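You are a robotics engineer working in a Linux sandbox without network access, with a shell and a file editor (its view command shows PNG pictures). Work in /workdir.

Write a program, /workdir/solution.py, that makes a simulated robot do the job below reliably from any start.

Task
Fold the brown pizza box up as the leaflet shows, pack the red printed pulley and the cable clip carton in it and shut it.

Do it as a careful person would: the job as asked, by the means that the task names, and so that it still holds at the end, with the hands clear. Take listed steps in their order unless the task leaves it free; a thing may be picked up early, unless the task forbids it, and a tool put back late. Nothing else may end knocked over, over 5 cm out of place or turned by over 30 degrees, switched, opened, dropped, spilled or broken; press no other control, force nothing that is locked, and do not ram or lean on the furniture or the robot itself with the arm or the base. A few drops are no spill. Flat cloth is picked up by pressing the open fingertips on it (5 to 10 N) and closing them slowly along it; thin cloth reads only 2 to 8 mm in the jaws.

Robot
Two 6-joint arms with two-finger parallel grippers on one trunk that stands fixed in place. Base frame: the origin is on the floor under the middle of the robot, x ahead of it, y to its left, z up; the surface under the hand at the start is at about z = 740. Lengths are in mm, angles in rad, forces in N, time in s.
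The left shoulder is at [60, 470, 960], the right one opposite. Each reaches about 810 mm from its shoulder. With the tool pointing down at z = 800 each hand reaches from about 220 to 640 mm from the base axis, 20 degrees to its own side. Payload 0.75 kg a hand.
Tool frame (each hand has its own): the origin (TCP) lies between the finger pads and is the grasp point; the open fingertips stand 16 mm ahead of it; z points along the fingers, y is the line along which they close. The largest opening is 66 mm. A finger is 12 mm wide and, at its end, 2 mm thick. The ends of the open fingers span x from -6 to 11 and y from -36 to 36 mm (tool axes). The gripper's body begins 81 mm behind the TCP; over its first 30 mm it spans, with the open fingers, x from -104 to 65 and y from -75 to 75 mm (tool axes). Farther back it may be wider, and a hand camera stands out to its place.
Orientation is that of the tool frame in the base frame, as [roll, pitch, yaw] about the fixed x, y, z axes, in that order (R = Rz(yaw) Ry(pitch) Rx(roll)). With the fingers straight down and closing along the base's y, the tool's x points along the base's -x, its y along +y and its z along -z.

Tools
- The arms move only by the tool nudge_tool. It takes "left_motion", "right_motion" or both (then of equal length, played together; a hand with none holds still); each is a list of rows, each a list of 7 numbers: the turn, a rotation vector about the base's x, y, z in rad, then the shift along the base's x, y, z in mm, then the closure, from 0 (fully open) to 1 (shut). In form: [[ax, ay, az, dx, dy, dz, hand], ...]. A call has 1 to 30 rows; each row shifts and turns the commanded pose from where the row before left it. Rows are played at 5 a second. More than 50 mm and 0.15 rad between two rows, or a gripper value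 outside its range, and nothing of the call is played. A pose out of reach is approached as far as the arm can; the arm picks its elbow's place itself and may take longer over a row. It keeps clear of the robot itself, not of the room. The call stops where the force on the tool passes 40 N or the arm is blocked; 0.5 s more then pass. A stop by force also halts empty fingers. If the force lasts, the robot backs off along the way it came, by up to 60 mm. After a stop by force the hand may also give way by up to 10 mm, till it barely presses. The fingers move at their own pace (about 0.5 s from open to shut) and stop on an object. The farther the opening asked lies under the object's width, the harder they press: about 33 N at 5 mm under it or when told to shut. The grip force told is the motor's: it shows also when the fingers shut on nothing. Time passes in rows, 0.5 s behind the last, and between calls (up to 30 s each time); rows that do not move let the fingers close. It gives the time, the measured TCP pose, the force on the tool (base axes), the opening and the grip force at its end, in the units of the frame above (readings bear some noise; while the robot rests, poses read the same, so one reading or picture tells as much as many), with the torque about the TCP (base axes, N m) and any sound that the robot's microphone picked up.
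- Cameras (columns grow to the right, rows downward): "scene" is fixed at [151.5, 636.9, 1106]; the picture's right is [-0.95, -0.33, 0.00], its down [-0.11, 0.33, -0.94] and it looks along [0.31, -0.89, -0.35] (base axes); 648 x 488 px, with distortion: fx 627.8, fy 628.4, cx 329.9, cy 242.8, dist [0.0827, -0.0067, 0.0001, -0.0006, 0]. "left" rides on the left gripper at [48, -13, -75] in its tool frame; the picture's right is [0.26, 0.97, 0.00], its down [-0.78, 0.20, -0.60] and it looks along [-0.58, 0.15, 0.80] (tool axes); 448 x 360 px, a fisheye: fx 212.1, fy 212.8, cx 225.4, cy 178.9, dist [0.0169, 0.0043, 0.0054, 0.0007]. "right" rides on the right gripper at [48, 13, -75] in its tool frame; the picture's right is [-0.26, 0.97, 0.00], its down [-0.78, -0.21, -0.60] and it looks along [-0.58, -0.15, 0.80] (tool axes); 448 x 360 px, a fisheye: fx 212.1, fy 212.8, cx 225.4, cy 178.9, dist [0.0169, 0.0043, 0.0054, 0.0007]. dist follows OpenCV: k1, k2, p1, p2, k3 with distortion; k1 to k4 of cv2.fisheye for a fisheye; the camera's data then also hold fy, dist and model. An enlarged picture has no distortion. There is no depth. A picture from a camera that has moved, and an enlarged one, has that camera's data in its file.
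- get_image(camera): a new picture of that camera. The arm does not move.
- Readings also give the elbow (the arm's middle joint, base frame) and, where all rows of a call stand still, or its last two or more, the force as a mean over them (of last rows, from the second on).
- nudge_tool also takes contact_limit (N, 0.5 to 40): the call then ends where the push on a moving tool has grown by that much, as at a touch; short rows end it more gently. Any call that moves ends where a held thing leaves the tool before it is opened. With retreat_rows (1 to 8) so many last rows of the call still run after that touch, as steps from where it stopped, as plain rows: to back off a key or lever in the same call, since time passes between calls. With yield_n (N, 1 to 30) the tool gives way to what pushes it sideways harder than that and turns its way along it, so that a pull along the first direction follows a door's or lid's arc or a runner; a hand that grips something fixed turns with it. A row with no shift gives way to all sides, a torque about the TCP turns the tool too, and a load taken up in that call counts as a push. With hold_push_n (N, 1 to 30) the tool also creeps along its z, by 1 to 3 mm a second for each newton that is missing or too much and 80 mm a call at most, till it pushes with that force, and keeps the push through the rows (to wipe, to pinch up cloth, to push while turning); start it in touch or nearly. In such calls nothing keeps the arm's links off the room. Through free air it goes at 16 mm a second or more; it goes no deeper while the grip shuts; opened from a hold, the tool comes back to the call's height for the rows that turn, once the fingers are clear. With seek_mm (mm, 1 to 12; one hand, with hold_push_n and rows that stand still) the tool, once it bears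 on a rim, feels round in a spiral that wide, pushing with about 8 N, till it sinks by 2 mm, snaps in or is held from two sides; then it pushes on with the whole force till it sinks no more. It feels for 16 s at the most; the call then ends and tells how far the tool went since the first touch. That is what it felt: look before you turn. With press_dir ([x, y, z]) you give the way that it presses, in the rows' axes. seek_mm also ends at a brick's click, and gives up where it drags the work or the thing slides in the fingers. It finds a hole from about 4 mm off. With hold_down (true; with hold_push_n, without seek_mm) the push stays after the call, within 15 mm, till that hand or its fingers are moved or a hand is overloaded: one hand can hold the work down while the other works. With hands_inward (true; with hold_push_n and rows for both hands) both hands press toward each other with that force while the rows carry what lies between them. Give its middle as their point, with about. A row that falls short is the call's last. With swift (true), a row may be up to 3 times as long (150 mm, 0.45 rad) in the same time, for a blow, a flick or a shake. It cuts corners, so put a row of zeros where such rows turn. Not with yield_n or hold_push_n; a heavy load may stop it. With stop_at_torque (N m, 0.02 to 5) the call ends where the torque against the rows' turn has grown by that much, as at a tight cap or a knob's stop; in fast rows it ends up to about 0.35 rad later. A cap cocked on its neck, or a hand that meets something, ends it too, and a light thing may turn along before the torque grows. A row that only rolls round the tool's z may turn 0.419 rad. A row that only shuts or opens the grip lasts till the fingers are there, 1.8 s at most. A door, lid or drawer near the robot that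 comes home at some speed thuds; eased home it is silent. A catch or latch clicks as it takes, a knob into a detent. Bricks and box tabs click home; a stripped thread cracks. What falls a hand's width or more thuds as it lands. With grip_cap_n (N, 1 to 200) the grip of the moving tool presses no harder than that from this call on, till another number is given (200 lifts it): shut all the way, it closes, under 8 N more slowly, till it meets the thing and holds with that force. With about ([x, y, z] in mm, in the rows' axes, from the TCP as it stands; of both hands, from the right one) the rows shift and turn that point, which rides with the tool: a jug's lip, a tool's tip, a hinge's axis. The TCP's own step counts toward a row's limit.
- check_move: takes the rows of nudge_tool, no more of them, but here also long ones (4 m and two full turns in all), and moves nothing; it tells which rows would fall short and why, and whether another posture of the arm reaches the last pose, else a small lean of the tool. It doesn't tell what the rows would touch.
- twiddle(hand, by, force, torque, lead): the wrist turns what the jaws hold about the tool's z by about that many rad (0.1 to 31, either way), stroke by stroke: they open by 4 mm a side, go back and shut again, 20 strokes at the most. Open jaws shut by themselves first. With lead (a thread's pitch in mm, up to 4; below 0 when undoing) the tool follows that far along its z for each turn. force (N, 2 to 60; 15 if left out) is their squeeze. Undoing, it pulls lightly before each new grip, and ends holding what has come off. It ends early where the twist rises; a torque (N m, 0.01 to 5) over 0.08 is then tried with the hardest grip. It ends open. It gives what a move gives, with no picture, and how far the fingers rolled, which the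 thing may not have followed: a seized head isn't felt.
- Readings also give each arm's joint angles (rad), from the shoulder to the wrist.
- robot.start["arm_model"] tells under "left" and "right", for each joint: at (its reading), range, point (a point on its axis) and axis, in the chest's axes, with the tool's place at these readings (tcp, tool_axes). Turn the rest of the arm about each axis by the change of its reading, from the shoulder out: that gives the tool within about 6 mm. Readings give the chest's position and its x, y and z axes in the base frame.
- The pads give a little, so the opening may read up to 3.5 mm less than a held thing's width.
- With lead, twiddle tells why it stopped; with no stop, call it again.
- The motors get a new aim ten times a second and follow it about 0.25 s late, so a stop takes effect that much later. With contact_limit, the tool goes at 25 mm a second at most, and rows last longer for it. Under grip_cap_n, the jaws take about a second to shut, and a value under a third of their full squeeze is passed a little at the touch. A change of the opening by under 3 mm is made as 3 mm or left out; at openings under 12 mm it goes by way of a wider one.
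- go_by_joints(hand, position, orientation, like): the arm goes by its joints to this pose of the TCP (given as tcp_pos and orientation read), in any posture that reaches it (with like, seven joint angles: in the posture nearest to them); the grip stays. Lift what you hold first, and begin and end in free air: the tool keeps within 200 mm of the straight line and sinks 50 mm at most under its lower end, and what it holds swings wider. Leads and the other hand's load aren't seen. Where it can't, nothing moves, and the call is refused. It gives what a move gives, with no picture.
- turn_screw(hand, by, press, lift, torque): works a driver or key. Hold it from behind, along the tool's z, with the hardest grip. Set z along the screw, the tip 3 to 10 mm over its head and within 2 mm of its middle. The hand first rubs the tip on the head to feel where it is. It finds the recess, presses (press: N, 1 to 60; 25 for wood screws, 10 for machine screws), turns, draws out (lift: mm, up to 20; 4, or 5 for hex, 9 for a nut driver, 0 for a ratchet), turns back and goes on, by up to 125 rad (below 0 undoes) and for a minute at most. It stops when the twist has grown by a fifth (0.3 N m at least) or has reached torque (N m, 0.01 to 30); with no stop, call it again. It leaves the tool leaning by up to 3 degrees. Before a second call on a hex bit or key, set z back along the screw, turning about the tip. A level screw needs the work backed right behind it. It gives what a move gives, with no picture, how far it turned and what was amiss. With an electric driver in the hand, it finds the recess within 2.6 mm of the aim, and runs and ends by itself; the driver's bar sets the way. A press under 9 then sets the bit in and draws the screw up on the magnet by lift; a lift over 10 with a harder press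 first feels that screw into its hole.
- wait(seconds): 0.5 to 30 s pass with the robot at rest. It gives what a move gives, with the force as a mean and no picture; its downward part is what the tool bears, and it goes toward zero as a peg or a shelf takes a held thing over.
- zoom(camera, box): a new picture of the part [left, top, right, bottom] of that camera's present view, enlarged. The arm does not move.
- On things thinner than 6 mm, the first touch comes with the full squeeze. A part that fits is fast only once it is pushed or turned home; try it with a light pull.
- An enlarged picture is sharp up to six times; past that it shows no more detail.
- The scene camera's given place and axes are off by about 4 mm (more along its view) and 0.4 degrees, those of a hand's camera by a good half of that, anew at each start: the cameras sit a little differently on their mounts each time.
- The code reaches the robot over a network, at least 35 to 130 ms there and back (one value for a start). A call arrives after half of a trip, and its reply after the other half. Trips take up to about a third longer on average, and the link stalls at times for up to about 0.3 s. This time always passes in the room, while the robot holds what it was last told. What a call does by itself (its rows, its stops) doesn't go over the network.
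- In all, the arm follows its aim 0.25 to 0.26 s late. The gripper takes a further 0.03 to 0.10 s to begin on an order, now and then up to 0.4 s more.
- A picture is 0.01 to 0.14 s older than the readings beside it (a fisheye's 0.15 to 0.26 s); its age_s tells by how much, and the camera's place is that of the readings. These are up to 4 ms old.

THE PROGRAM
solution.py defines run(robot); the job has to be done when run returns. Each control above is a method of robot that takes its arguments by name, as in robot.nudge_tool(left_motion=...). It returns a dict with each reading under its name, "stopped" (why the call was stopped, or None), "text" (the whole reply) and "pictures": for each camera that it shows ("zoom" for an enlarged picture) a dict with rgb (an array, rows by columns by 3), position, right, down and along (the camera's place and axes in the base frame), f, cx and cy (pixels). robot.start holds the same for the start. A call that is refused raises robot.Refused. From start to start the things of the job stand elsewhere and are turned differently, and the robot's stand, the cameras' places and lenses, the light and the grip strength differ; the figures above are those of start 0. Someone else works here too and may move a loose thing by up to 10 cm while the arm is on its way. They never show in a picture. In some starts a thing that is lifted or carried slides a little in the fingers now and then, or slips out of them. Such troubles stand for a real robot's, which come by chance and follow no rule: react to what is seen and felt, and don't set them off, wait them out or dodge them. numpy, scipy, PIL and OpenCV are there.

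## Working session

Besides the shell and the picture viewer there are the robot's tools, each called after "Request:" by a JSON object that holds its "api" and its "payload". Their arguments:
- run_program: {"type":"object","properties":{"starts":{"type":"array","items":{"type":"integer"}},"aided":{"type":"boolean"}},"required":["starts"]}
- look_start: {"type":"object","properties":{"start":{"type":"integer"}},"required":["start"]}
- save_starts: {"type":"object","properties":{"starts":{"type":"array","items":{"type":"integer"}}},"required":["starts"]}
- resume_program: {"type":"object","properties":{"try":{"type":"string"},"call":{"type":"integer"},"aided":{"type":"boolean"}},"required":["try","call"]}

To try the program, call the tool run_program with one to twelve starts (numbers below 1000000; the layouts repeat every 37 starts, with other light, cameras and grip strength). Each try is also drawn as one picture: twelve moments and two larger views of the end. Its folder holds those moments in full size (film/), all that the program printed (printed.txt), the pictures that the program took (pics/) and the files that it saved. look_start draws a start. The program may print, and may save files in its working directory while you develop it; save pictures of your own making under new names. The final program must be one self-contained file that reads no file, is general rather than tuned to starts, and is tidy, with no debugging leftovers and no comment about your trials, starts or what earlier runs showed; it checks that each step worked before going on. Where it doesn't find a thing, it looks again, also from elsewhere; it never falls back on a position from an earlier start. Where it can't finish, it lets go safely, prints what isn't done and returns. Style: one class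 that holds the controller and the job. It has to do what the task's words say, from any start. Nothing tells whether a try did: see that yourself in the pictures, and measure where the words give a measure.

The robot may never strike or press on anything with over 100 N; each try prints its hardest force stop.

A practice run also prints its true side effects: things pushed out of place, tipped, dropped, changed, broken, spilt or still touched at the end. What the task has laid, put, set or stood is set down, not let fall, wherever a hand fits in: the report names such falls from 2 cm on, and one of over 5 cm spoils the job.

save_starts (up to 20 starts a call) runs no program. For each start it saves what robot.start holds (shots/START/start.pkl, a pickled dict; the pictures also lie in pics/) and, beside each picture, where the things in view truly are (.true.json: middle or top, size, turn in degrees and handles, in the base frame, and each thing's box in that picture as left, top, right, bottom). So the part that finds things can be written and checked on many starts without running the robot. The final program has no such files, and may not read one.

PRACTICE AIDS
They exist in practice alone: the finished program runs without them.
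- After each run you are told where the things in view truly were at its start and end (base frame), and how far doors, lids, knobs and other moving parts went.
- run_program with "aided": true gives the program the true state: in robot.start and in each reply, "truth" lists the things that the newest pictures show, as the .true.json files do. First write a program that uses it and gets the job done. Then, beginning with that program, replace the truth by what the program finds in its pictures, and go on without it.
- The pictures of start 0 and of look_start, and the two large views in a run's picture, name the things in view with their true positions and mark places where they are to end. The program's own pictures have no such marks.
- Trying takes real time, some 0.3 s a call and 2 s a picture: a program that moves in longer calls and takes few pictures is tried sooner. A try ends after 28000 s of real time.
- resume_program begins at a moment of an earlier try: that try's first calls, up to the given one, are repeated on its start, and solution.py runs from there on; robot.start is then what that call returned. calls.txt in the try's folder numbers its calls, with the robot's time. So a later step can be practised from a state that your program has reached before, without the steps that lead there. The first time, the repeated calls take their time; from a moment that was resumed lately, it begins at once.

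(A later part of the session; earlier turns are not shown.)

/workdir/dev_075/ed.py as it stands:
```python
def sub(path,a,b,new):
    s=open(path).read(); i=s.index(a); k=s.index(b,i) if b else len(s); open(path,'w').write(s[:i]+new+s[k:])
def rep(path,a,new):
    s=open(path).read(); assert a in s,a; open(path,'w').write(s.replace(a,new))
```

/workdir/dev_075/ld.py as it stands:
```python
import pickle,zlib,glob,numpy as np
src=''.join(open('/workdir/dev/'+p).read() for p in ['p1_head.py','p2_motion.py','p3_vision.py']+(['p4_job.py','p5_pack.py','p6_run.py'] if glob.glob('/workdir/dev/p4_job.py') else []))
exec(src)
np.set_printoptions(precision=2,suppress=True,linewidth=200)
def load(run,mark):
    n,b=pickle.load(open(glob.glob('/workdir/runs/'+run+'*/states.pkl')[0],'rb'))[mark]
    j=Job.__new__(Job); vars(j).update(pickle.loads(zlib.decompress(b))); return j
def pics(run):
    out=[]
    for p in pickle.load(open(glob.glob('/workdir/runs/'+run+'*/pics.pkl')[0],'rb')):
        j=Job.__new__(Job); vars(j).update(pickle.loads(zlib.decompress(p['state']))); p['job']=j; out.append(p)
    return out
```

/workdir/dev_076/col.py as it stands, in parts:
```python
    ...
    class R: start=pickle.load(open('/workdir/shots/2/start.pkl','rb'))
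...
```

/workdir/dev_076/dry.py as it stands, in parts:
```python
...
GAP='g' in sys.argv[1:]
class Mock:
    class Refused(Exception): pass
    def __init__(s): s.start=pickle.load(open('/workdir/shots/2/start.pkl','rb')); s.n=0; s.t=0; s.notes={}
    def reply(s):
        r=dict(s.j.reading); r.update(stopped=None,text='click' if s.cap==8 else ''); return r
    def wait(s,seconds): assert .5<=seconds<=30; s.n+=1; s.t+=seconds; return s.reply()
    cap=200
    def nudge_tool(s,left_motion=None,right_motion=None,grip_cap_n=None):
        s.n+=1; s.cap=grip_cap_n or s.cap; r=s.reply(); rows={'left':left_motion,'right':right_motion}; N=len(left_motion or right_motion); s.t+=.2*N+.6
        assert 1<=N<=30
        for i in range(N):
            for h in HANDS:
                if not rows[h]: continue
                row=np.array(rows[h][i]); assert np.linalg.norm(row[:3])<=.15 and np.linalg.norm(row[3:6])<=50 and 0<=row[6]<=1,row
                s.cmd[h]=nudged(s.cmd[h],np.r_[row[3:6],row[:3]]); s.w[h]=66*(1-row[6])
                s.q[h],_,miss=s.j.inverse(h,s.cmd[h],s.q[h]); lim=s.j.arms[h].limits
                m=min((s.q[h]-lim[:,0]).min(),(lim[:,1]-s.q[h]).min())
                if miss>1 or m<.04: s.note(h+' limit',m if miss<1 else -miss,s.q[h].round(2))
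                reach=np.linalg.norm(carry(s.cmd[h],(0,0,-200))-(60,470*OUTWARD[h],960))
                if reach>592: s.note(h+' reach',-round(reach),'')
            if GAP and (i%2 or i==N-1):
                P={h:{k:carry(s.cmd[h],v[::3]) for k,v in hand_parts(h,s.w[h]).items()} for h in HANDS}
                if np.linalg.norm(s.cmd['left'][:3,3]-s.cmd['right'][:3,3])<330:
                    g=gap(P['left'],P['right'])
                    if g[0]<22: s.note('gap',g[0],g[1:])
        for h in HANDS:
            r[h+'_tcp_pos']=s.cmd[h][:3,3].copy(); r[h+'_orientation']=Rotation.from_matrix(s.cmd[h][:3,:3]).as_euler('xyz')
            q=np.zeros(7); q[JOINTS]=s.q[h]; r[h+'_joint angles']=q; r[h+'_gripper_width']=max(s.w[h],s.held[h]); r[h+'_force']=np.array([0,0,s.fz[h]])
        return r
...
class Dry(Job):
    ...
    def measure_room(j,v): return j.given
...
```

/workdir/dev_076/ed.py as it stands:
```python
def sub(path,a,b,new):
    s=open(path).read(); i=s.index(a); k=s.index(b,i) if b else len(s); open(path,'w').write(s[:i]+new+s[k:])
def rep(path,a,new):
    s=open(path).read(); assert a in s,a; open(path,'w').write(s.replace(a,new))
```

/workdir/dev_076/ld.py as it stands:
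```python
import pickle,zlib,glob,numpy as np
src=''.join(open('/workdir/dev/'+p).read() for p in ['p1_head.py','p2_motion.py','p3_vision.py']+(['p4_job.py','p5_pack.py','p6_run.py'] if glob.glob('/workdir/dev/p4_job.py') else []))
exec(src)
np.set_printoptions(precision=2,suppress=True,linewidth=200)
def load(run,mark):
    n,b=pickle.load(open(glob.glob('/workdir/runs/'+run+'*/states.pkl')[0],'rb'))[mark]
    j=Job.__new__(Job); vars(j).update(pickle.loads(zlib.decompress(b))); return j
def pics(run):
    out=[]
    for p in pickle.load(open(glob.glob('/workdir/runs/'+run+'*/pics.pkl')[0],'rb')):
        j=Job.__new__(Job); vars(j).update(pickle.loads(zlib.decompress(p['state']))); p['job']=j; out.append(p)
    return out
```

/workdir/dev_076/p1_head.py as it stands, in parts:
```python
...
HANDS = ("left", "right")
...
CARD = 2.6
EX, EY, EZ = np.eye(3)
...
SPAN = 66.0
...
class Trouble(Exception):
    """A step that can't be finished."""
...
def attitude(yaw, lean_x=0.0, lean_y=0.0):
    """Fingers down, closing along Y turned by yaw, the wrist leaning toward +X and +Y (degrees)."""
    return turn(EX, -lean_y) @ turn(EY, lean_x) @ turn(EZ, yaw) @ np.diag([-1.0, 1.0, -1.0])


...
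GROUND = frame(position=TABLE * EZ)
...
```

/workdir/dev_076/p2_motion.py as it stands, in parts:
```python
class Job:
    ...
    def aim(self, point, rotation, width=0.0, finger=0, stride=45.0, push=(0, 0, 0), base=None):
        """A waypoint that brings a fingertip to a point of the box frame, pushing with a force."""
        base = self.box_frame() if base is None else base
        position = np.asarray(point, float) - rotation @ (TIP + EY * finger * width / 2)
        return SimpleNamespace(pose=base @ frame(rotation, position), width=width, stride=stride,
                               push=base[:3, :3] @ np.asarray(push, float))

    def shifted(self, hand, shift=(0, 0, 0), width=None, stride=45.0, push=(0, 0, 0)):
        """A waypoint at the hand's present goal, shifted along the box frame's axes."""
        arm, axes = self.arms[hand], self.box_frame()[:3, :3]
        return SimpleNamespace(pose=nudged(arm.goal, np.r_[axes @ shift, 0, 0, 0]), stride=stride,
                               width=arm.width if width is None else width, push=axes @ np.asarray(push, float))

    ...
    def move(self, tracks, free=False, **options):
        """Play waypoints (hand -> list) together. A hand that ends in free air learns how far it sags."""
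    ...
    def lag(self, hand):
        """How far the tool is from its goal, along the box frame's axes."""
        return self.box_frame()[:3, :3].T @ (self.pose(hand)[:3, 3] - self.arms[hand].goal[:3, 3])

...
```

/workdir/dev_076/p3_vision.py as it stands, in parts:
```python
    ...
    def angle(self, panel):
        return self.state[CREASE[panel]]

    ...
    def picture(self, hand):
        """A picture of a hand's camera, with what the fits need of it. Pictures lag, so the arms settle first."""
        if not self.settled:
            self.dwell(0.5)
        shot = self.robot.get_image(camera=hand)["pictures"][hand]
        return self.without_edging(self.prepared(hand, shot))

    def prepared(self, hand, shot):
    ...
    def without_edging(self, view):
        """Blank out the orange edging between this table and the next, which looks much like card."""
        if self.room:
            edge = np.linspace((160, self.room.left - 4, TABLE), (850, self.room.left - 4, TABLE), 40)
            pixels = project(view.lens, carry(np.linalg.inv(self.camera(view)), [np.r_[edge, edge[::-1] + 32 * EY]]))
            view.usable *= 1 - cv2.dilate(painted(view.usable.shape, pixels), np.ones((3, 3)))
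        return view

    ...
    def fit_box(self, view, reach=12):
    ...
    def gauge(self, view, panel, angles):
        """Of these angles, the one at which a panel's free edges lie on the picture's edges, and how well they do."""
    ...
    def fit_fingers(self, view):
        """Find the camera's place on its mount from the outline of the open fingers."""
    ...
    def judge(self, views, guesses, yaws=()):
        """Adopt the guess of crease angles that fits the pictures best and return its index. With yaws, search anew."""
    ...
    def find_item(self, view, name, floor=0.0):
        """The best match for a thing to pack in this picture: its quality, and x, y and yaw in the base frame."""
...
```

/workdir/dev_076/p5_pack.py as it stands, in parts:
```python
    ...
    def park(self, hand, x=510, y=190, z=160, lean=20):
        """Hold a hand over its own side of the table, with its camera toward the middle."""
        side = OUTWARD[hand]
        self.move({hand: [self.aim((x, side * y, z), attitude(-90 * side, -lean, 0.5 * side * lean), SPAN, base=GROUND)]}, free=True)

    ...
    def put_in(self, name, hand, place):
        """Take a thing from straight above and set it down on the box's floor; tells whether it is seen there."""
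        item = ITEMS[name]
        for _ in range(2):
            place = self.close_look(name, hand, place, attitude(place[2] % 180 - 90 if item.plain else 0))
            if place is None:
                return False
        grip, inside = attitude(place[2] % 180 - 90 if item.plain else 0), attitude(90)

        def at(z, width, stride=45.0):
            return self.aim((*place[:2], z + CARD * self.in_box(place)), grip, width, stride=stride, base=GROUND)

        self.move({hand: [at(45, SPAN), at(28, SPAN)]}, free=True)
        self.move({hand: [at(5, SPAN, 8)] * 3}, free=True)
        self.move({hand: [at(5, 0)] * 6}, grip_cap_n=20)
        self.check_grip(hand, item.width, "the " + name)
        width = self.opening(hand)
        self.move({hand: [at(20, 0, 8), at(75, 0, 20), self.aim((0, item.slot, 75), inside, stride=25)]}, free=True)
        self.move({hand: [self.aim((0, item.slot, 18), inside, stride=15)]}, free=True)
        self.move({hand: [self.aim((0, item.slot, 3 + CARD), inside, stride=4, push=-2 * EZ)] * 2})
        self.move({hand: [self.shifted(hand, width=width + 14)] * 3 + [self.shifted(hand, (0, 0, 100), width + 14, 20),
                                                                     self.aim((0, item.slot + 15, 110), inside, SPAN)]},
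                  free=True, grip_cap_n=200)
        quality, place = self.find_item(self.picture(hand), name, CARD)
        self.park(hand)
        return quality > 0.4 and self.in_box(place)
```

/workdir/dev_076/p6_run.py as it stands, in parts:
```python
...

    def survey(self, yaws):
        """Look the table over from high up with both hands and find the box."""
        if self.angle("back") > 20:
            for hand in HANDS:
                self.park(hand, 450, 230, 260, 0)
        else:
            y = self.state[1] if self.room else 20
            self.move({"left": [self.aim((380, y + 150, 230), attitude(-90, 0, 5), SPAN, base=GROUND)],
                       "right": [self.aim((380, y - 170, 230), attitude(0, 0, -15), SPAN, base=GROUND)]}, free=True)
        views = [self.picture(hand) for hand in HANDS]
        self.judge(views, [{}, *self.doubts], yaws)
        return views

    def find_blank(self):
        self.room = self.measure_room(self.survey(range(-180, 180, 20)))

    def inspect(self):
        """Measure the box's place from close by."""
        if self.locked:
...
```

```bash
cd /workdir; ./cl 076_start46 62 112 170; echo ......; ./cl 076_start46 230 262 170
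```

```text
#62 93s L[-103 49 15] lag[0 -1 2] F[0 0 2] w66
#63 94s L[-104 51 8] lag[-1 1 1] F[-2 2 16] w66
#64 96s L[-104 50 8] lag[0 0 0] F[-3 3 11] w66
 touch l err 2.0
#65 96s L[-103 50 7] lag[-5 0 -0] F[-14 6 13] w66
#66 98s L[-98 52 8] lag[0 2 -0] F[-18 3 3] w66 R[14 48 8] lag[2 0 -0] F[11 0 22] w0
#67 100s L[-96 52 22] lag[0 2 -4] F[-14 0 -6] w66 nS=17
#68 101s L[-95 52 25] lag[-1 2 -3] F[-15 -1 -5] w66 nS=21
#69 103s L[-104 52 11] lag[1 2 -0] F[2 -4 -2] w66 R[14 48 8] lag[2 0 -0] F[-2 -2 22] w0 nS=4
#70 104s L[-104 51 13] lag[1 1 -0] F[3 -3 -3] w66
#71 105s L[-105 51 8] lag[0 1 1] F[-1 2 9] w66
#72 106s L[-105 50 8] lag[0 0 -0] F[-3 5 11] w66
 touch l err 2.2
#73 108s L[-97 52 8] lag[0 0 0] F[0 0 3] w66 box[377 52 741] -5 !! stopped in row 2 (right hand): 40 N 
!! TROUBLE fold_wall near: stopped in row 2 (right hand): the force on the tool passed its limit at 40 N (the readings are from after the stop); the commanded pose is now
#74 109s L[-98 51 8] lag[0 -1 0] F[-7 11 17] w66 R[20 53 12] lag[6 4 4] F[-1 0 -0] w0
#75 110s R[20 53 13] lag[6 5 4] F[3 4 -1] w14
#76 111s R[20 20 51] lag[7 3 3] F[4 6 -2] w14 box[377 52 742] -5
#77 112s R[17 -11 90] lag[6 3 4] F[4 6 -2] w14 box[378 51 741] -5
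#78 114s R[16 -41 132] lag[7 4 6] F[4 5 -2] w14 box[379 51 741] -5
#79 115s R[14 -71 172] lag[6 5 7] F[3 4 -2] w14
#80 116s L[-95 48 9] lag[2 -4 1] F[-2 5 6] w66
#81 117s L[-100 61 55] lag[3 -4 -1] F[3 -3 -3] w66
#82 118s L[-104 74 104] lag[4 -4 0] F[3 -3 -2] w66
#83 120s L[-109 88 152] lag[5 -3 0] F[0 0 -3] w66
#84 121s L[-114 100 200] lag[6 -4 1] F[-1 -1 -2] w66
#85 124s L[-9 146 228] lag[7 -3 -2] F[-3 3 -1] w66 R[11 -161 235] lag[3 9 4] F[2 1 -2] w66
#86 125s
#87 pic left
#88 pic right
 fit l 1.0 [385 57 -6] nS=3
 fit r 1.0 [386 57 -5]
 fit l 0.97 [383 57 -6] nS=40
 fit r 1.0 [384 56 -5]
 fit l 0.99 [384 57 -6] nS=34
 fit r 1.0 [386 56 -5]
 fit l 1.0 [385 57 -6]
 fit r 1.0 [386 57 -5] nS=2
 judged 0 cover 0.84
#89 131s R[15 43 21] lag[0 -2 7] F[-2 -3 2] w0
#90 132s R[14 45 10] lag[-2 1 1] F[-4 -7 8] w0
#91 133s R[14 46 10] lag[0 0 -0] F[-4 -7 20] w0 box[380 51 741] -5
 touch r err 1.8
#92 135s R[14 45 9] lag[0 0 -0] F[2 1 31] w0 box[380 52 741] -5
#93 136s R[14 46 10] lag[0 0 -0] F[1 2 23] w0
#94 138s L[-90 49 26] lag[0 0 2] F[1 -1 2] w66
#95 139s
#96 pic left
 fit l 1.0 [389 55 -5]
#97 140s L[-103 49 14] lag[0 0 0] F[0 0 2] w66
#98 141s L[-103 48 8] lag[-1 0 1] F[0 2 11] w66 box[380 51 741] -5
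#99 142s L[-103 48 7] lag[0 0 -0] F[-3 6 15] w66
 touch l err 1.6
#100 144s L[-103 48 7] lag[-5 0 -0] F[-12 6 14] w66
#101 145s L[-97 49 7] lag[0 0 0] F[-16 3 11] w66 R[13 46 9] lag[2 -1 -1] F[10 2 18] w0
#102 148s L[-94 49 23] lag[2 1 -2] F[-13 -1 -5] w66 nS=22
#103 148s L[-93 50 25] lag[0 1 -2] F[-15 -2 -4] w66 nS=26
#104 150s L[-105 48 11] lag[0 0 -0] F[3 -4 -4] w66 R[13 46 10] lag[2 -1 -0] F[0 1 20] w0 nS=7
#105 151s L[-105 48 13] lag[0 0 -0] F[3 -2 -4] w66
#106 152s L[-107 50 7] lag[-2 1 0] F[0 3 10] w66
#107 154s L[-107 50 7] lag[0 0 -0] F[-3 4 12] w66
 touch l err 1.5
#108 155s L[-97 52 7] lag[1 3 -0] F[-9 6 6] w66 box[381 51 741] -5
#109 158s L[-60 51 50] lag[4 3 0] F[-8 4 -0] w66 R[14 46 10] lag[2 -1 -0] F[3 1 19] w0 nS=77
#110 160s L[-41 50 32] lag[-1 0 1] F[-9 5 8] w30 R[14 46 10] lag[2 -1 -0] F[0 3 20] w0 nS=137 nFE=-3 nBE=-3
#111 173s L[-39 49 31] lag[1 0 -0] F[-5 2 7] w30 R[14 46 10] lag[2 -1 -0] F[0 1 21] w0 nS=139 nFE=-10 nBE=-10
#112 174s L[-99 46 91] lag[2 -3 0] F[2 -1 -4] w30 nS=83
......
#230 376s L[1 83 74] lag[1 0 -1] F[0 1 -4] w30
#231 377s L[-44 72 139] lag[1 -3 -1] F[-1 0 -2] w66 R[61 -450 198] lag[2 0 -2] F[3 0 0] w66
#232 378s
#233 pic left
 fit l 0.97 [380 151 -0]
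#234 382s L[4 -119 128] lag[4 2 -2] F[-3 4 -0] w0 R[-2 -265 139] lag[-2 0 9] F[-2 -2 0] w66
#235 384s L[17 -202 12] lag[2 2 -2] F[-3 4 3] w0
#236 384s L[18 -203 11] lag[3 0 3] F[-5 7 10] w0 box[374 147 742] 0
#237 386s L[18 -204 11] lag[0 0 -0] F[-7 9 25] w0
 touch l err 3.2
#238 387s L[18 -203 11] lag[0 0 -0] F[2 0 29] w0
#239 389s L[18 -203 11] lag[0 0 -0] F[-1 1 22] w0
#240 390s R[-76 -252 30] lag[1 -5 6] F[1 0 2] w66
#241 391s
#242 pic right
 fit r 0.98 [381 149 0]
#243 392s R[-90 -249 16] lag[0 -2 2] F[0 1 2] w66
#244 393s R[-92 -250 7] lag[-1 -3 -1] F[-3 -6 11] w66
#245 395s R[-91 -250 7] lag[0 0 -0] F[-3 -6 17] w66
 touch r err 0.0
#246 396s R[-91 -250 6] lag[-6 -3 -0] F[-14 -12 23] w66
#247 398s L[18 -200 11] lag[2 1 -0] F[8 3 21] w0 R[-82 -248 9] lag[3 -2 2] F[-17 -4 2] w66 box[373 147 742] 1
#248 399s R[-79 -251 16] lag[4 -5 -5] F[-13 0 -7] w66 box[370 147 742] 2 nW=11
#249 400s R[-42 -264 32] lag[39 -17 5] F[0 0 -4] w66 box[369 147 742] 2
#250 402s L[18 -200 10] lag[2 1 -1] F[1 -1 21] w0 R[-93 -246 9] lag[-1 0 -2] F[2 4 -3] w66
#251 403s R[-93 -247 12] lag[-1 -1 -2] F[2 4 -4] w66
#252 404s R[-96 -249 7] lag[-4 -3 -1] F[-3 -5 9] w66
#253 406s R[-96 -249 7] lag[0 0 -0] F[-2 -5 14] w66
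 touch r err 0.2
#254 407s R[-79 -250 8] lag[6 -4 1] F[-7 -3 3] w66 box[369 147 742] 3
#255 410s L[19 -200 10] lag[3 1 -1] F[4 0 22] w0 R[-42 -252 45] lag[16 -6 3] F[-2 -1 -1] w66 box[368 147 742] 3 nW=7
#256 412s L[19 -200 10] lag[3 1 -1] F[1 0 25] w0 R[-32 -252 8] lag[2 -4 -4] F[-2 -1 3] w30
#257 421s L[19 -200 10] lag[3 1 -1] F[3 0 23] w0 R[-30 -251 8] lag[3 -4 -4] F[-1 -2 2] w30
#258 422s R[-93 -243 85] lag[3 4 3] F[1 1 -2] w30
#259 424s R[1 -261 130] lag[4 2 -0] F[-3 -3 -0] w66
#260 425s
#261 pic right
 fit r 0.84 [377 150 2] nW=66
 fit r 0.88 [378 150 2] nW=50
 fit r 1.0 [378 149 2] nW=7
 judged 2 cover 0.91
!! TROUBLE fold_wing near: the near wing does not stand
#262 426s L[15 -202 11] lag[3 0 -0] F[-4 5 4] w0 R[-6 -261 129] lag[4 2 -1] F[2 2 1] w66 box[368 146 742] 3
```

```bash
cd /workdir; ./cl 076_start79 316 372 170
```

```text
#316 527s
#317 pic left
 item pulley 0.93 [562 131 0] ([557.0, 130.0, 748], -78.0, 0)
#318 528s L[-122 218 26] lag[0 -1 -1] F[2 0 1] w0
#319 529s L[-122 217 20] lag[0 -2 -0] F[-5 -7 10] w0
#320 530s L[-122 218 20] lag[1 1 0] F[0 -3 2] w0
 touch l err 1.1
#321 533s L[-131 169 75] lag[0 0 -4] F[1 1 -2] w0
#322 535s L[-131 145 78] lag[1 -1 1] F[0 -1 1] w66
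#323 536s
#324 pic left
 item pulley 0.91 [515 140 0] ([510.0, 139.0, 748], -80.0, 0)
#325 538s L[-133 150 76] lag[-1 1 -1] F[0 0 1] w66
#326 539s
#327 pic left
 item pulley 0.92 [515 140 0] ([510.0, 139.0, 748], -80.0, 0)
#328 540s L[-136 169 25] lag[-4 -2 -3] F[-3 -7 1] w66
#329 541s L[-132 172 5] lag[0 1 -0] F[-1 -2 1] w66
#330 543s L[-131 173 4] lag[0 2 -1] F[3 2 6] w47
#331 547s L[4 9 77] lag[4 -5 2] F[-7 -4 0] w47
#332 548s L[1 14 20] lag[1 0 2] F[1 0 1] w47
#333 550s L[0 15 9] lag[0 1 3] F[-6 -3 12] w47
#334 550s L[-1 15 6] lag[0 0 0] F[-1 0 4] w60 box[338 6 741] -90 !! stopped in row 2 (left hand): 40 N 
!! TROUBLE pack pulley: stopped in row 2 (left hand): the force on the tool passed its limit at 40 N (the readings are from after the stop); the commanded pose is now the
#335 552s L[4 20 14] lag[5 5 8] F[4 3 -1] w66 R[195 159 156] lag[-1 0 2] F[0 0 -2] w66 box[338 5 741] -90
#336 553s R[195 159 156] lag[-1 1 2] F[0 0 -1] w66
#337 554s R[202 142 202] lag[-3 1 1] F[-2 4 -3] w66
#338 556s L[4 21 15] lag[5 6 8] F[3 2 -0] w66
#339 557s L[1 19 58] lag[3 5 1] F[1 1 -3] w66
#340 558s L[2 20 109] lag[4 6 3] F[0 0 -2] w66
#341 559s L[2 21 157] lag[4 7 0] F[2 1 -3] w66
#342 560s L[2 20 212] lag[4 6 6] F[-9 -4 -2] w66
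#343 564s L[-219 115 267] lag[4 8 7] F[4 6 1] w66
#344 565s R[234 102 264] lag[-3 1 4] F[3 -4 -2] w66
#345 566s
#346 pic left
#347 pic right
 fit l 0.92 [346 1 -89]
 fit r 0.9 [344 6 -90]
 judged 0 cover 0.35
#348 568s L[-181 161 168] lag[2 -4 8] F[1 0 2] w66
#349 569s
#350 pic left
 item pulley 0.0 None ([354.0, 8.0, 751], -80.0, 0)
#351 570s R[196 164 160] lag[0 -2 -0] F[0 0 2] w66
#352 572s
#353 pic right
 item pulley 0.0 None ([354.0, 8.0, 751], -80.0, 0)
#354 574s L[38 -1 118] lag[1 -2 -2] F[-7 -3 -0] w66
#355 575s
#356 pic left
 item pulley 0.95 [364 5 0] ([354.0, 8.0, 751], -80.0, 0)
#357 577s L[-186 166 156] lag[-2 1 -4] F[4 5 -1] w66
#358 579s R[-24 -2 116] lag[0 -2 -4] F[6 -4 -1] w66
#359 580s
#360 pic right
 item pulley 0.94 [359 8 0] ([354.0, 8.0, 751], -80.0, 0)
#361 582s R[200 168 158] lag[4 2 -2] F[-3 4 -1] w66
#362 584s L[-24 4 80] lag[-1 -1 6] F[0 1 2] w66
#363 585s
#364 pic left
 item pulley 0.93 [364 3 0] ([354.0, 8.0, 751], -80.0, 0)
#365 586s L[-2 18 26] lag[-5 -2 -4] F[-5 -2 1] w0
#366 587s L[3 21 25] lag[-1 1 3] F[-6 -4 13] w0
#367 589s L[4 26 26] lag[1 5 2] F[-4 -3 1] w0
 touch l err 5.9
#368 590s L[3 20 84] lag[3 6 -3] F[0 0 -4] w0
#369 593s L[3 -3 78] lag[3 4 2] F[1 0 2] w66
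#370 594s
#371 pic left
 item pulley 0.94 [362 5 0] ([353.0, 7.0, 751], -80.0, 0)
#372 595s L[0 -1 78] lag[-1 3 1] F[1 0 1] w66
```

```bash
cd /workdir/dev; python3 - <<'E'
from ed import *
sub('p5_pack.py','''        self.move({hand: [self.shifted(hand, width=width + 14)] * 3''','''        quality, place = self.find_item(self.picture(hand), name, CARD)''','''        relief = max(self.lag(hand)[2], 0) * EZ
        release = [self.shifted(hand, relief, gap) for gap in (0, 0, width + 14, width + 14, width + 14)]
        away = [self.shifted(hand, 100 * EZ, width + 14, 20), self.aim((0, item.slot + 15, 110), inside, SPAN)]
        self.move({hand: release + away}, free=True, grip_cap_n=200)
''')
sub('p6_run.py','    def survey(','    def find_blank','''    def survey(self, yaws):
        """Look the table over from high up with both hands, from one place after another, and find the box."""
        for aside in (0, 80, -80):
            with suppress(Trouble):
                if self.angle("back") > 20:
                    for hand in HANDS:
                        self.park(hand, 450 + aside / 2, 230, 260, 0)
                else:
                    y = aside + (self.state[1] if self.room else 20)
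                    self.move({"left": [self.aim((380, y + 150, 230), attitude(-90, 0, 5), SPAN, base=GROUND)],
                               "right": [self.aim((380, y - 170, 230), attitude(0, 0, -15), SPAN, base=GROUND)]},
                              free=True)
                views = [self.picture(hand) for hand in HANDS]
                self.judge(views, [{}, *self.doubts], yaws)
                return views
        raise Trouble("the box is nowhere to be seen")

''')
E
cat p1_head.py p2_motion.py p3_vision.py p4_job.py p5_pack.py p6_run.py > /tmp/all.py; awk 'length>120' /tmp/all.py | wc -l; for f in p?_*.py; do echo $f $(awk 'length>120' $f | wc -l); done; python3 -m black --version; python3 -m ruff --version; python3 -m pyflakes --version; python3 -m autopep8 --version; python3 -m yapf --version; python3 --version
```

```text
45
p1_head.py 0
p2_motion.py 1
p3_vision.py 9
p4_job.py 15
p5_pack.py 2
p6_run.py 18
Python 3.13.15
python3.13: No module named black
python3.13: No module named ruff
python3.13: No module named pyflakes
python3.13: No module named autopep8
python3.13: No module named yapf
```

```bash
cd /workdir/dev; for f in p?_*.py; do awk -v f=$f 'length>120 {print f":"NR":"$0}' $f; done | cut -c1-200 | sed 's/_[a-z]*\.py//'
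```

```text
p2:106:                lead = arm.bias + DEAD_BAND * arm.heading - self.joint_offsets(hand) + jacobian[:3].T @ arm.push / STIFFNESS
p3:114:        keep = (inside > 0.5) & (beside < 0.1) & (beyond < 0.1) & long_enough & (sample(view.usable, across).min(1) > 0.99)
p3:164:            pixels, ahead = (project(view.lens, carry(pose, points)) for points in (edges[:, 0], edges[:, 0] + edges[:, 1]))
p3:174:        near = (np.abs(angles - angles[best]) < 10) * np.clip(scores - 0.8 * scores[best], 0, None) + 1e-9 * (angles == angles[best])
p3:210:        brown, seen = (self.from_above(view, image, 0, (260, -250), (640, 250), 5) for image in (view.brown, view.usable))
p3:214:        """A function that tells how well the box at a place, folded as the estimate has it, covers what looks like card."""
p3:301:        blobs = cv2.connectedComponentsWithStats((self.from_above(view, evidence, top, low, (780, self.room.left), 2) > 0.2).astype(np.uint8))
p3:307:            patch, card, light = (self.from_above(view, image, top, corner, corner + 179.5, 1) for image in (evidence, brown, view.light))
p3:319:                cv2.fillConvexPoly(mask, cv2.convexHull(np.r_[drawn(item.outline), drawn(item.outline, ITEM_HEIGHT)]), 1, shift=4)
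p3:328:            starts = [np.r_[middle - turn(EZ, yaw)[:2, 0] * 7, yaw] for yaw in range(0, 360, 30)] if item.plain else [np.r_[middle, 0]]
p4:29:        paths = {hand: np.array([carry(stage, (*spot, 0)) - TABLE * EZ for stage in stages]) for hand, spot in spots.items()}
p4:38:            tracks[hand] = [self.aim(point + offset, rotations[hand], push=pull - 7 * EZ, base=GROUND) for point in (*path[1:], path[-1])]
p4:81:        self.move({hand: [at(length * np.cos(peak * (1 - back)), ground + length * np.sin(peak * (1 - back)), share * SHOVE)
p4:98:        self.move({hand: [at(length * np.cos(a) - 1, length * np.sin(a) - reserve, force) for a, force in zip(angles, forces)],
p4:140:        self.move({hand: [self.aim((x, level, 22), rotation, width) for x, width in ((-86, 40), (-83, 20), (-81.5, 0), (-81.5, 0))]})
p4:146:        return self.aim(carry(pose, (x, reach, 0)), rotation, width, side * np.sign(rotation[1, 1]), stride, force * pose[:3, 2])
p4:159:        self.move({"right": [self.aim((-81.5, 0, 22), grip, stride=5)] + [self.aim((-81.5, 0, 22), grip, push=-15 * EZ)] * 2})
p4:165:            tip = carry(pose, (x, 192, 0)) - np.interp(front, [10, 40], [18, 14]) * np.array([0, np.cos(slope), np.sin(slope)])
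p4:186:        return self.aim(carry(pose, (0, -135.7 - reach, -off)), rotation, width, -1, push=pose[:3, :3] @ (0, along, force))
p4:189:        """Lift the lid by its flap, pulling it taut so that the back wall's crease gives, then push the wall upright."""
p4:192:            return self.aim(carry(poses["flap"], (0, -339 + depth, CARD / 2)), attitude(0, 0, back + lid + flap - 90), width,
p4:201:                             in zip(lifts, np.interp(lifts, [0, 25, 50], [0, 10, 5]), np.interp(lifts, [0, 14, 38, 50], [0, 9, 9, 3]))]})
p4:207:        self.move({"right": [on_flap(back, 1, flap - back / 3) for back in (36, 26, 16)] + [on_flap(16, 1, flap - 12, SPAN)] * 3
p4:209:        self.move({"right": [under(back, 8, 1) for back in range(6, 91, 7)] + [under(90, lid, 2) for lid in (14, 20, 26, 32)]})
p4:215:        """A waypoint with one fingertip on the lid and the other on its flap, this far from the crease, pushing it in."""
p5:7:        self.move({hand: [self.aim((x, side * y, z), attitude(-90 * side, -lean, 0.5 * side * lean), SPAN, base=GROUND)]}, free=True)
p5:11:        for place in ((), (self.state[0], -30, 120, 8), (570, 220, 170, 25), (440, 140, 190, 6), (360, 200, 190, 6), (540, 310, 190, 10)):
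p6:78:        self.fold_up(side + " wall", "left", level, rotation, peak, 12, ((-15 * sign, level - 6), attitude(-90, 0, -37)),
p6:117:        self.fold_ears("front", "left", attitude(-90, 0, 27), 135, 4, 65, self.aim((0, 120, 125), attitude(-90, 0, 20), SPAN))
p6:129:        self.move({"left": [self.on_inner(-44, angles, lean, 24, 1, 0) for angles in ((90, 70, 0), (80, 50, 0), (60, 40, 0), (45, 35, 0))]
p6:130:                   + [self.aim((-44, 150, 110), lean, 24, 1), self.aim((0, 150, 115), attitude(0, 0, 20), 60, -1)]}, free=True)
p6:142:                               attitude(0, 0, 20 - 17 * share), 60, -1, 4 * share, 176, stride=6) for share in (0.3, 0.6, 0.8, 1)]
p6:161:            self.move({"left": [self.aim((0, 83.2, z), attitude(0), stride=2, push=-push * EZ) for z, push in ((8, 6), (6, 10), (6, 10))]})
p6:194:        self.move({"right": [self.aim((-81.5, 0, z), grip, width) for z, width in ((22, 0), (22, 30), (22, 30), (90, 30))]})
p6:204:        self.fold_up(side + " wing", "right", -248, rotation, 165, 8, ((-15 * SIDES[side], -203), attitude(-90, 0, 35)), view_from)
p6:216:        self.move({"left": [self.aim((0, -100, 130), attitude(-45, 0, 25)), self.aim((0, 25, 110), attitude(0, 0, 27))]}, free=True)
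p6:219:        self.move({"right": [self.aim((0, -250, 130), attitude(-45, 0, -35), SPAN), self.aim((0, -340, 100), attitude(0, 0, -33), 30)]},
p6:244:        """The right hand pushes the lid over while the left holds the box; then the left takes the lid and the right the box."""
p6:253:        self.move({"right": [on_lid(back, lid, reach, off=off) for reach, off in ((190, 60), (110, 40), (80, 10))]}, free=True)
p6:254:        self.move({"right": [on_lid(up, max(over, lid), force=2) for up, over in ((55, 18), (65, 22), (75, 26), (85, 30), (90, 35))]},
p6:257:        self.move({"left": [self.shifted("left"), self.aim((0, 125, 70), steep), self.aim((0, 125, 165), attitude(0, 0, 25), SPAN)]},
p6:265:        self.move({"left": [self.astride(over, flap, off=4) for over in np.linspace(lid, max(lid + 4, 64), 3)]}, free=True)
p6:266:        self.move({"right": [on_lid(90, 56, off=15), self.aim((0, -100, 90), attitude(0, 0, -55)), self.aim((0, -108, 46), behind)]},
p6:284:            play([(65, 113 + more, 27, 3.5), (70.5, 113 + more, 27, 3.5), (75.5, 112 + more, 26, 3.5), (79.5, 107 + more, 25, 3)], spare)
p6:331:                        self.move({hand: [self.shifted(hand, -50 * self.box_frame()[:3, :3].T @ self.pose(hand)[:3, 2], stride=17)]})
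```

```bash
cd /workdir/dev; tail -22 dry.py; cat t26.py | head -40
```

```text
    def lag(j,h): return np.zeros(3)
    def touch_down(j,h,height,push,finger=0):
        j.move({h:[j.shifted(h,(0,0,height+3-j.tip(h,finger)[2]))]}); j.move({h:[j.shifted(h,push=-push*EZ)]}); return height+3
    def hold(j,h,point,rot):
        j.move({h:[j.aim((*point,z),rot) for z in(75,6)]}); j.bearing=-24*EZ; j.move({h:[j.shifted(h,push=j.bearing)]}); j.robot.held[h]=0
    def find_item(j,v,name,floor=0.,yaws=()):
        if floor: return 1,np.r_[j.state[:2],0]
        j.k=getattr(j,'k',0)+1
        return (0.1 if 'S' in sys.argv and j.k<11 else 1),j.items[name].copy()
    def draw(j,name,h,place,target):
        j.items[name]=Job.draw(j,name,h,place,target); return j.items[name]
    def bend(j,panel,*a): Job.bend(j,panel,*a)
CASES=[((387,10,13),(200,206,-472),((587,59,10),(596,-76,0))),((439,204,-7),(230,406,-272),((635,-68,69),(644,136,0))),((337,-21,-7),(200,256,-422),((531,-121,119),(610,10,0))),((424,-28,40),(230,206,-472),((660,-200,156),(646,230,0))),((387,10,13),(200,206,-472),((640,10,10),(632,-2,0))),((387,10,13),(200,206,-472),((300,40,50),(395,-50,0)))]
for box,room,items in CASES[-1:] if "S" in sys.argv else CASES[:2] if GAP else CASES:
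    R=Mock(); j=Dry(R); R.j=j; R.cmd={h:j.read_pose(h) for h in HANDS}; R.q={h:j.read_joints(h) for h in HANDS}; R.w={h:66 for h in HANDS}; R.held={h:0 for h in HANDS}; R.fz={h:9 for h in HANDS}
    j.state[:3]=box; j.given=SimpleNamespace(near=room[0],left=room[1],right=room[2]); j.items=dict(carton=np.array(items[0],float),pulley=np.array(items[1],float))
    for what,*step in j.steps():
        try: j.attempt(*step)
        except Trouble as t: print('FAILED',what,t); break
        if 'lock' in what: R.held['right']=0; j.reading['right_gripper_width']=30
    print(box,'calls',R.n,'time %.0f'%R.t)
    for k,v in R.notes.items(): print('   ',*k,np.round(v[0],2),v[1])
from ld import *
import sys,copy
from multiprocessing import Pool
N={'right side':'near wall','left side':'far wall','right front ear':'near front ear','left front ear':'far front ear','right back ear':'near back ear','left back ear':'far back ear','front wall':'front','wall top':'rim','inner wall':'inner','back wall':'back','lid':'lid','right lid wing':'near wing','left lid wing':'far wing','lid flap':'flap'}
def one(name):
    cv2.setNumThreads(1)
    ps=pics(name); out=[]; T={}; rng=np.random.default_rng(1)
    for k,p in enumerate(ps):
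        for t in p['truth'] or []: T[t['name']]=t
        j=p['job']
        if j.room is None or not any(t['name']=='brown pizza box' for t in p['truth'] or []): continue
        b=T['brown pizza box']; true=np.r_[b['centre'][:2],b['yaw']%360-180]
        if true[2]<-45: continue
        j.expect({n:T['brown pizza box '+k]['now'] for k,n in N.items() if 'brown pizza box '+k in T},3)
        j.state[:3]=true+np.r_[0,10,0]; j.loosen(slice(0,3),[8,8,3]); row=[]
        for mask in (0,1):
            q=copy.deepcopy(j); v=q.prepared(p['cam'],p['pic'])
            if mask: q.without_edging(v)
            sh=q.fit_box(v,28); row+= [sh,*(q.state[:3]-true)]
        out.append((name,p['n'],p['cam'],np.array(row)))
    return out
if __name__=='__main__':
    names=[r.split('/')[-1] for r in sorted(glob.glob('/workdir/runs/063_start*'))]
    R=sum(Pool(8).map(one,names),[]); A=np.array([r[3] for r in R])
    for m in (0,4):
        ok=A[:,m]>GOOD_FIT; e=np.hypot(A[:,m+1],A[:,m+2]); print('ok',ok.mean(),'bad',(ok&(e>12)).sum(),'of',len(A),'median',np.median(e[ok]))
    for r in R:
        a=r[3]
        if (a[0]>GOOD_FIT)!=(a[4]>GOOD_FIT) or abs(np.hypot(a[1],a[2])-np.hypot(a[5],a[6]))>5 or (a[4]>GOOD_FIT and np.hypot(a[5],a[6])>12): print(*r)
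```

```bash
cd /workdir/dev; python3 - <<'E'
from ed import *
rep('dry.py',"        assert 1<=N<=30\n","        assert 1<=N<=30\n        H.update(repr([None if v is None else (np.round(v,4)+0.).tolist() for v in rows.values()]+[grip_cap_n]).encode())\n")
rep('dry.py',"class Mock:","import hashlib\nH=hashlib.md5()\nclass Mock:")
rep('dry.py',"assert .5<=seconds<=30;","assert .5<=seconds<=30; H.update(str(float(seconds)).encode());")
rep('dry.py',"'time %.0f'%R.t)","'time %.0f'%R.t,H.hexdigest()[:8])")
E
cat > reg.py <<'E'
from ld import *
import copy,hashlib
H=hashlib.md5()
def note(*a): H.update(repr([np.round(np.array(x,float),3).tolist() for x in a if x is not None]).encode())
for run in ('076_start74','076_start79'):
    ps=pics(run)
    for k,p in enumerate(ps):
        j=copy.deepcopy(p['job']); v=j.without_edging(j.prepared(p['cam'],p['pic']))
        if k==0: j.judge([v],[{}],range(-180,180,20)); note(j.state,list(vars(j.measure_room([v])).values())); note(j.fit_fingers(v))
        elif j.state[2]<-45 and j.locked: note(*j.find_item(v,'carton'),*j.find_item(v,'pulley'))
        elif k%2: note(j.fit_box(v,20),j.state,j.gauge(v,'near back ear',np.arange(-16,120,2.)),j.gauge(v,'flap',np.arange(20,90,2.)))
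    print(run,H.hexdigest()[:8])
E
(python3 dry.py; python3 dry.py S; python3 reg.py) | tee /tmp/base.txt; rm -rf ../dev_pre_tidy; cp -r ../dev ../dev_pre_tidy
```

```text
(387, 10, 13) calls 327 time 525 6b295b5f
(439, 204, -7) calls 327 time 525 cd67187b
(337, -21, -7) calls 327 time 522 54a2d74a
(424, -28, 40) calls 327 time 528 9b6b0178
(387, 10, 13) calls 327 time 527 852f2f81
(387, 10, 13) calls 327 time 519 c40e37e3
(387, 10, 13) calls 357 time 546 969b7511
076_start74 d2219603
076_start79 134316a3
```

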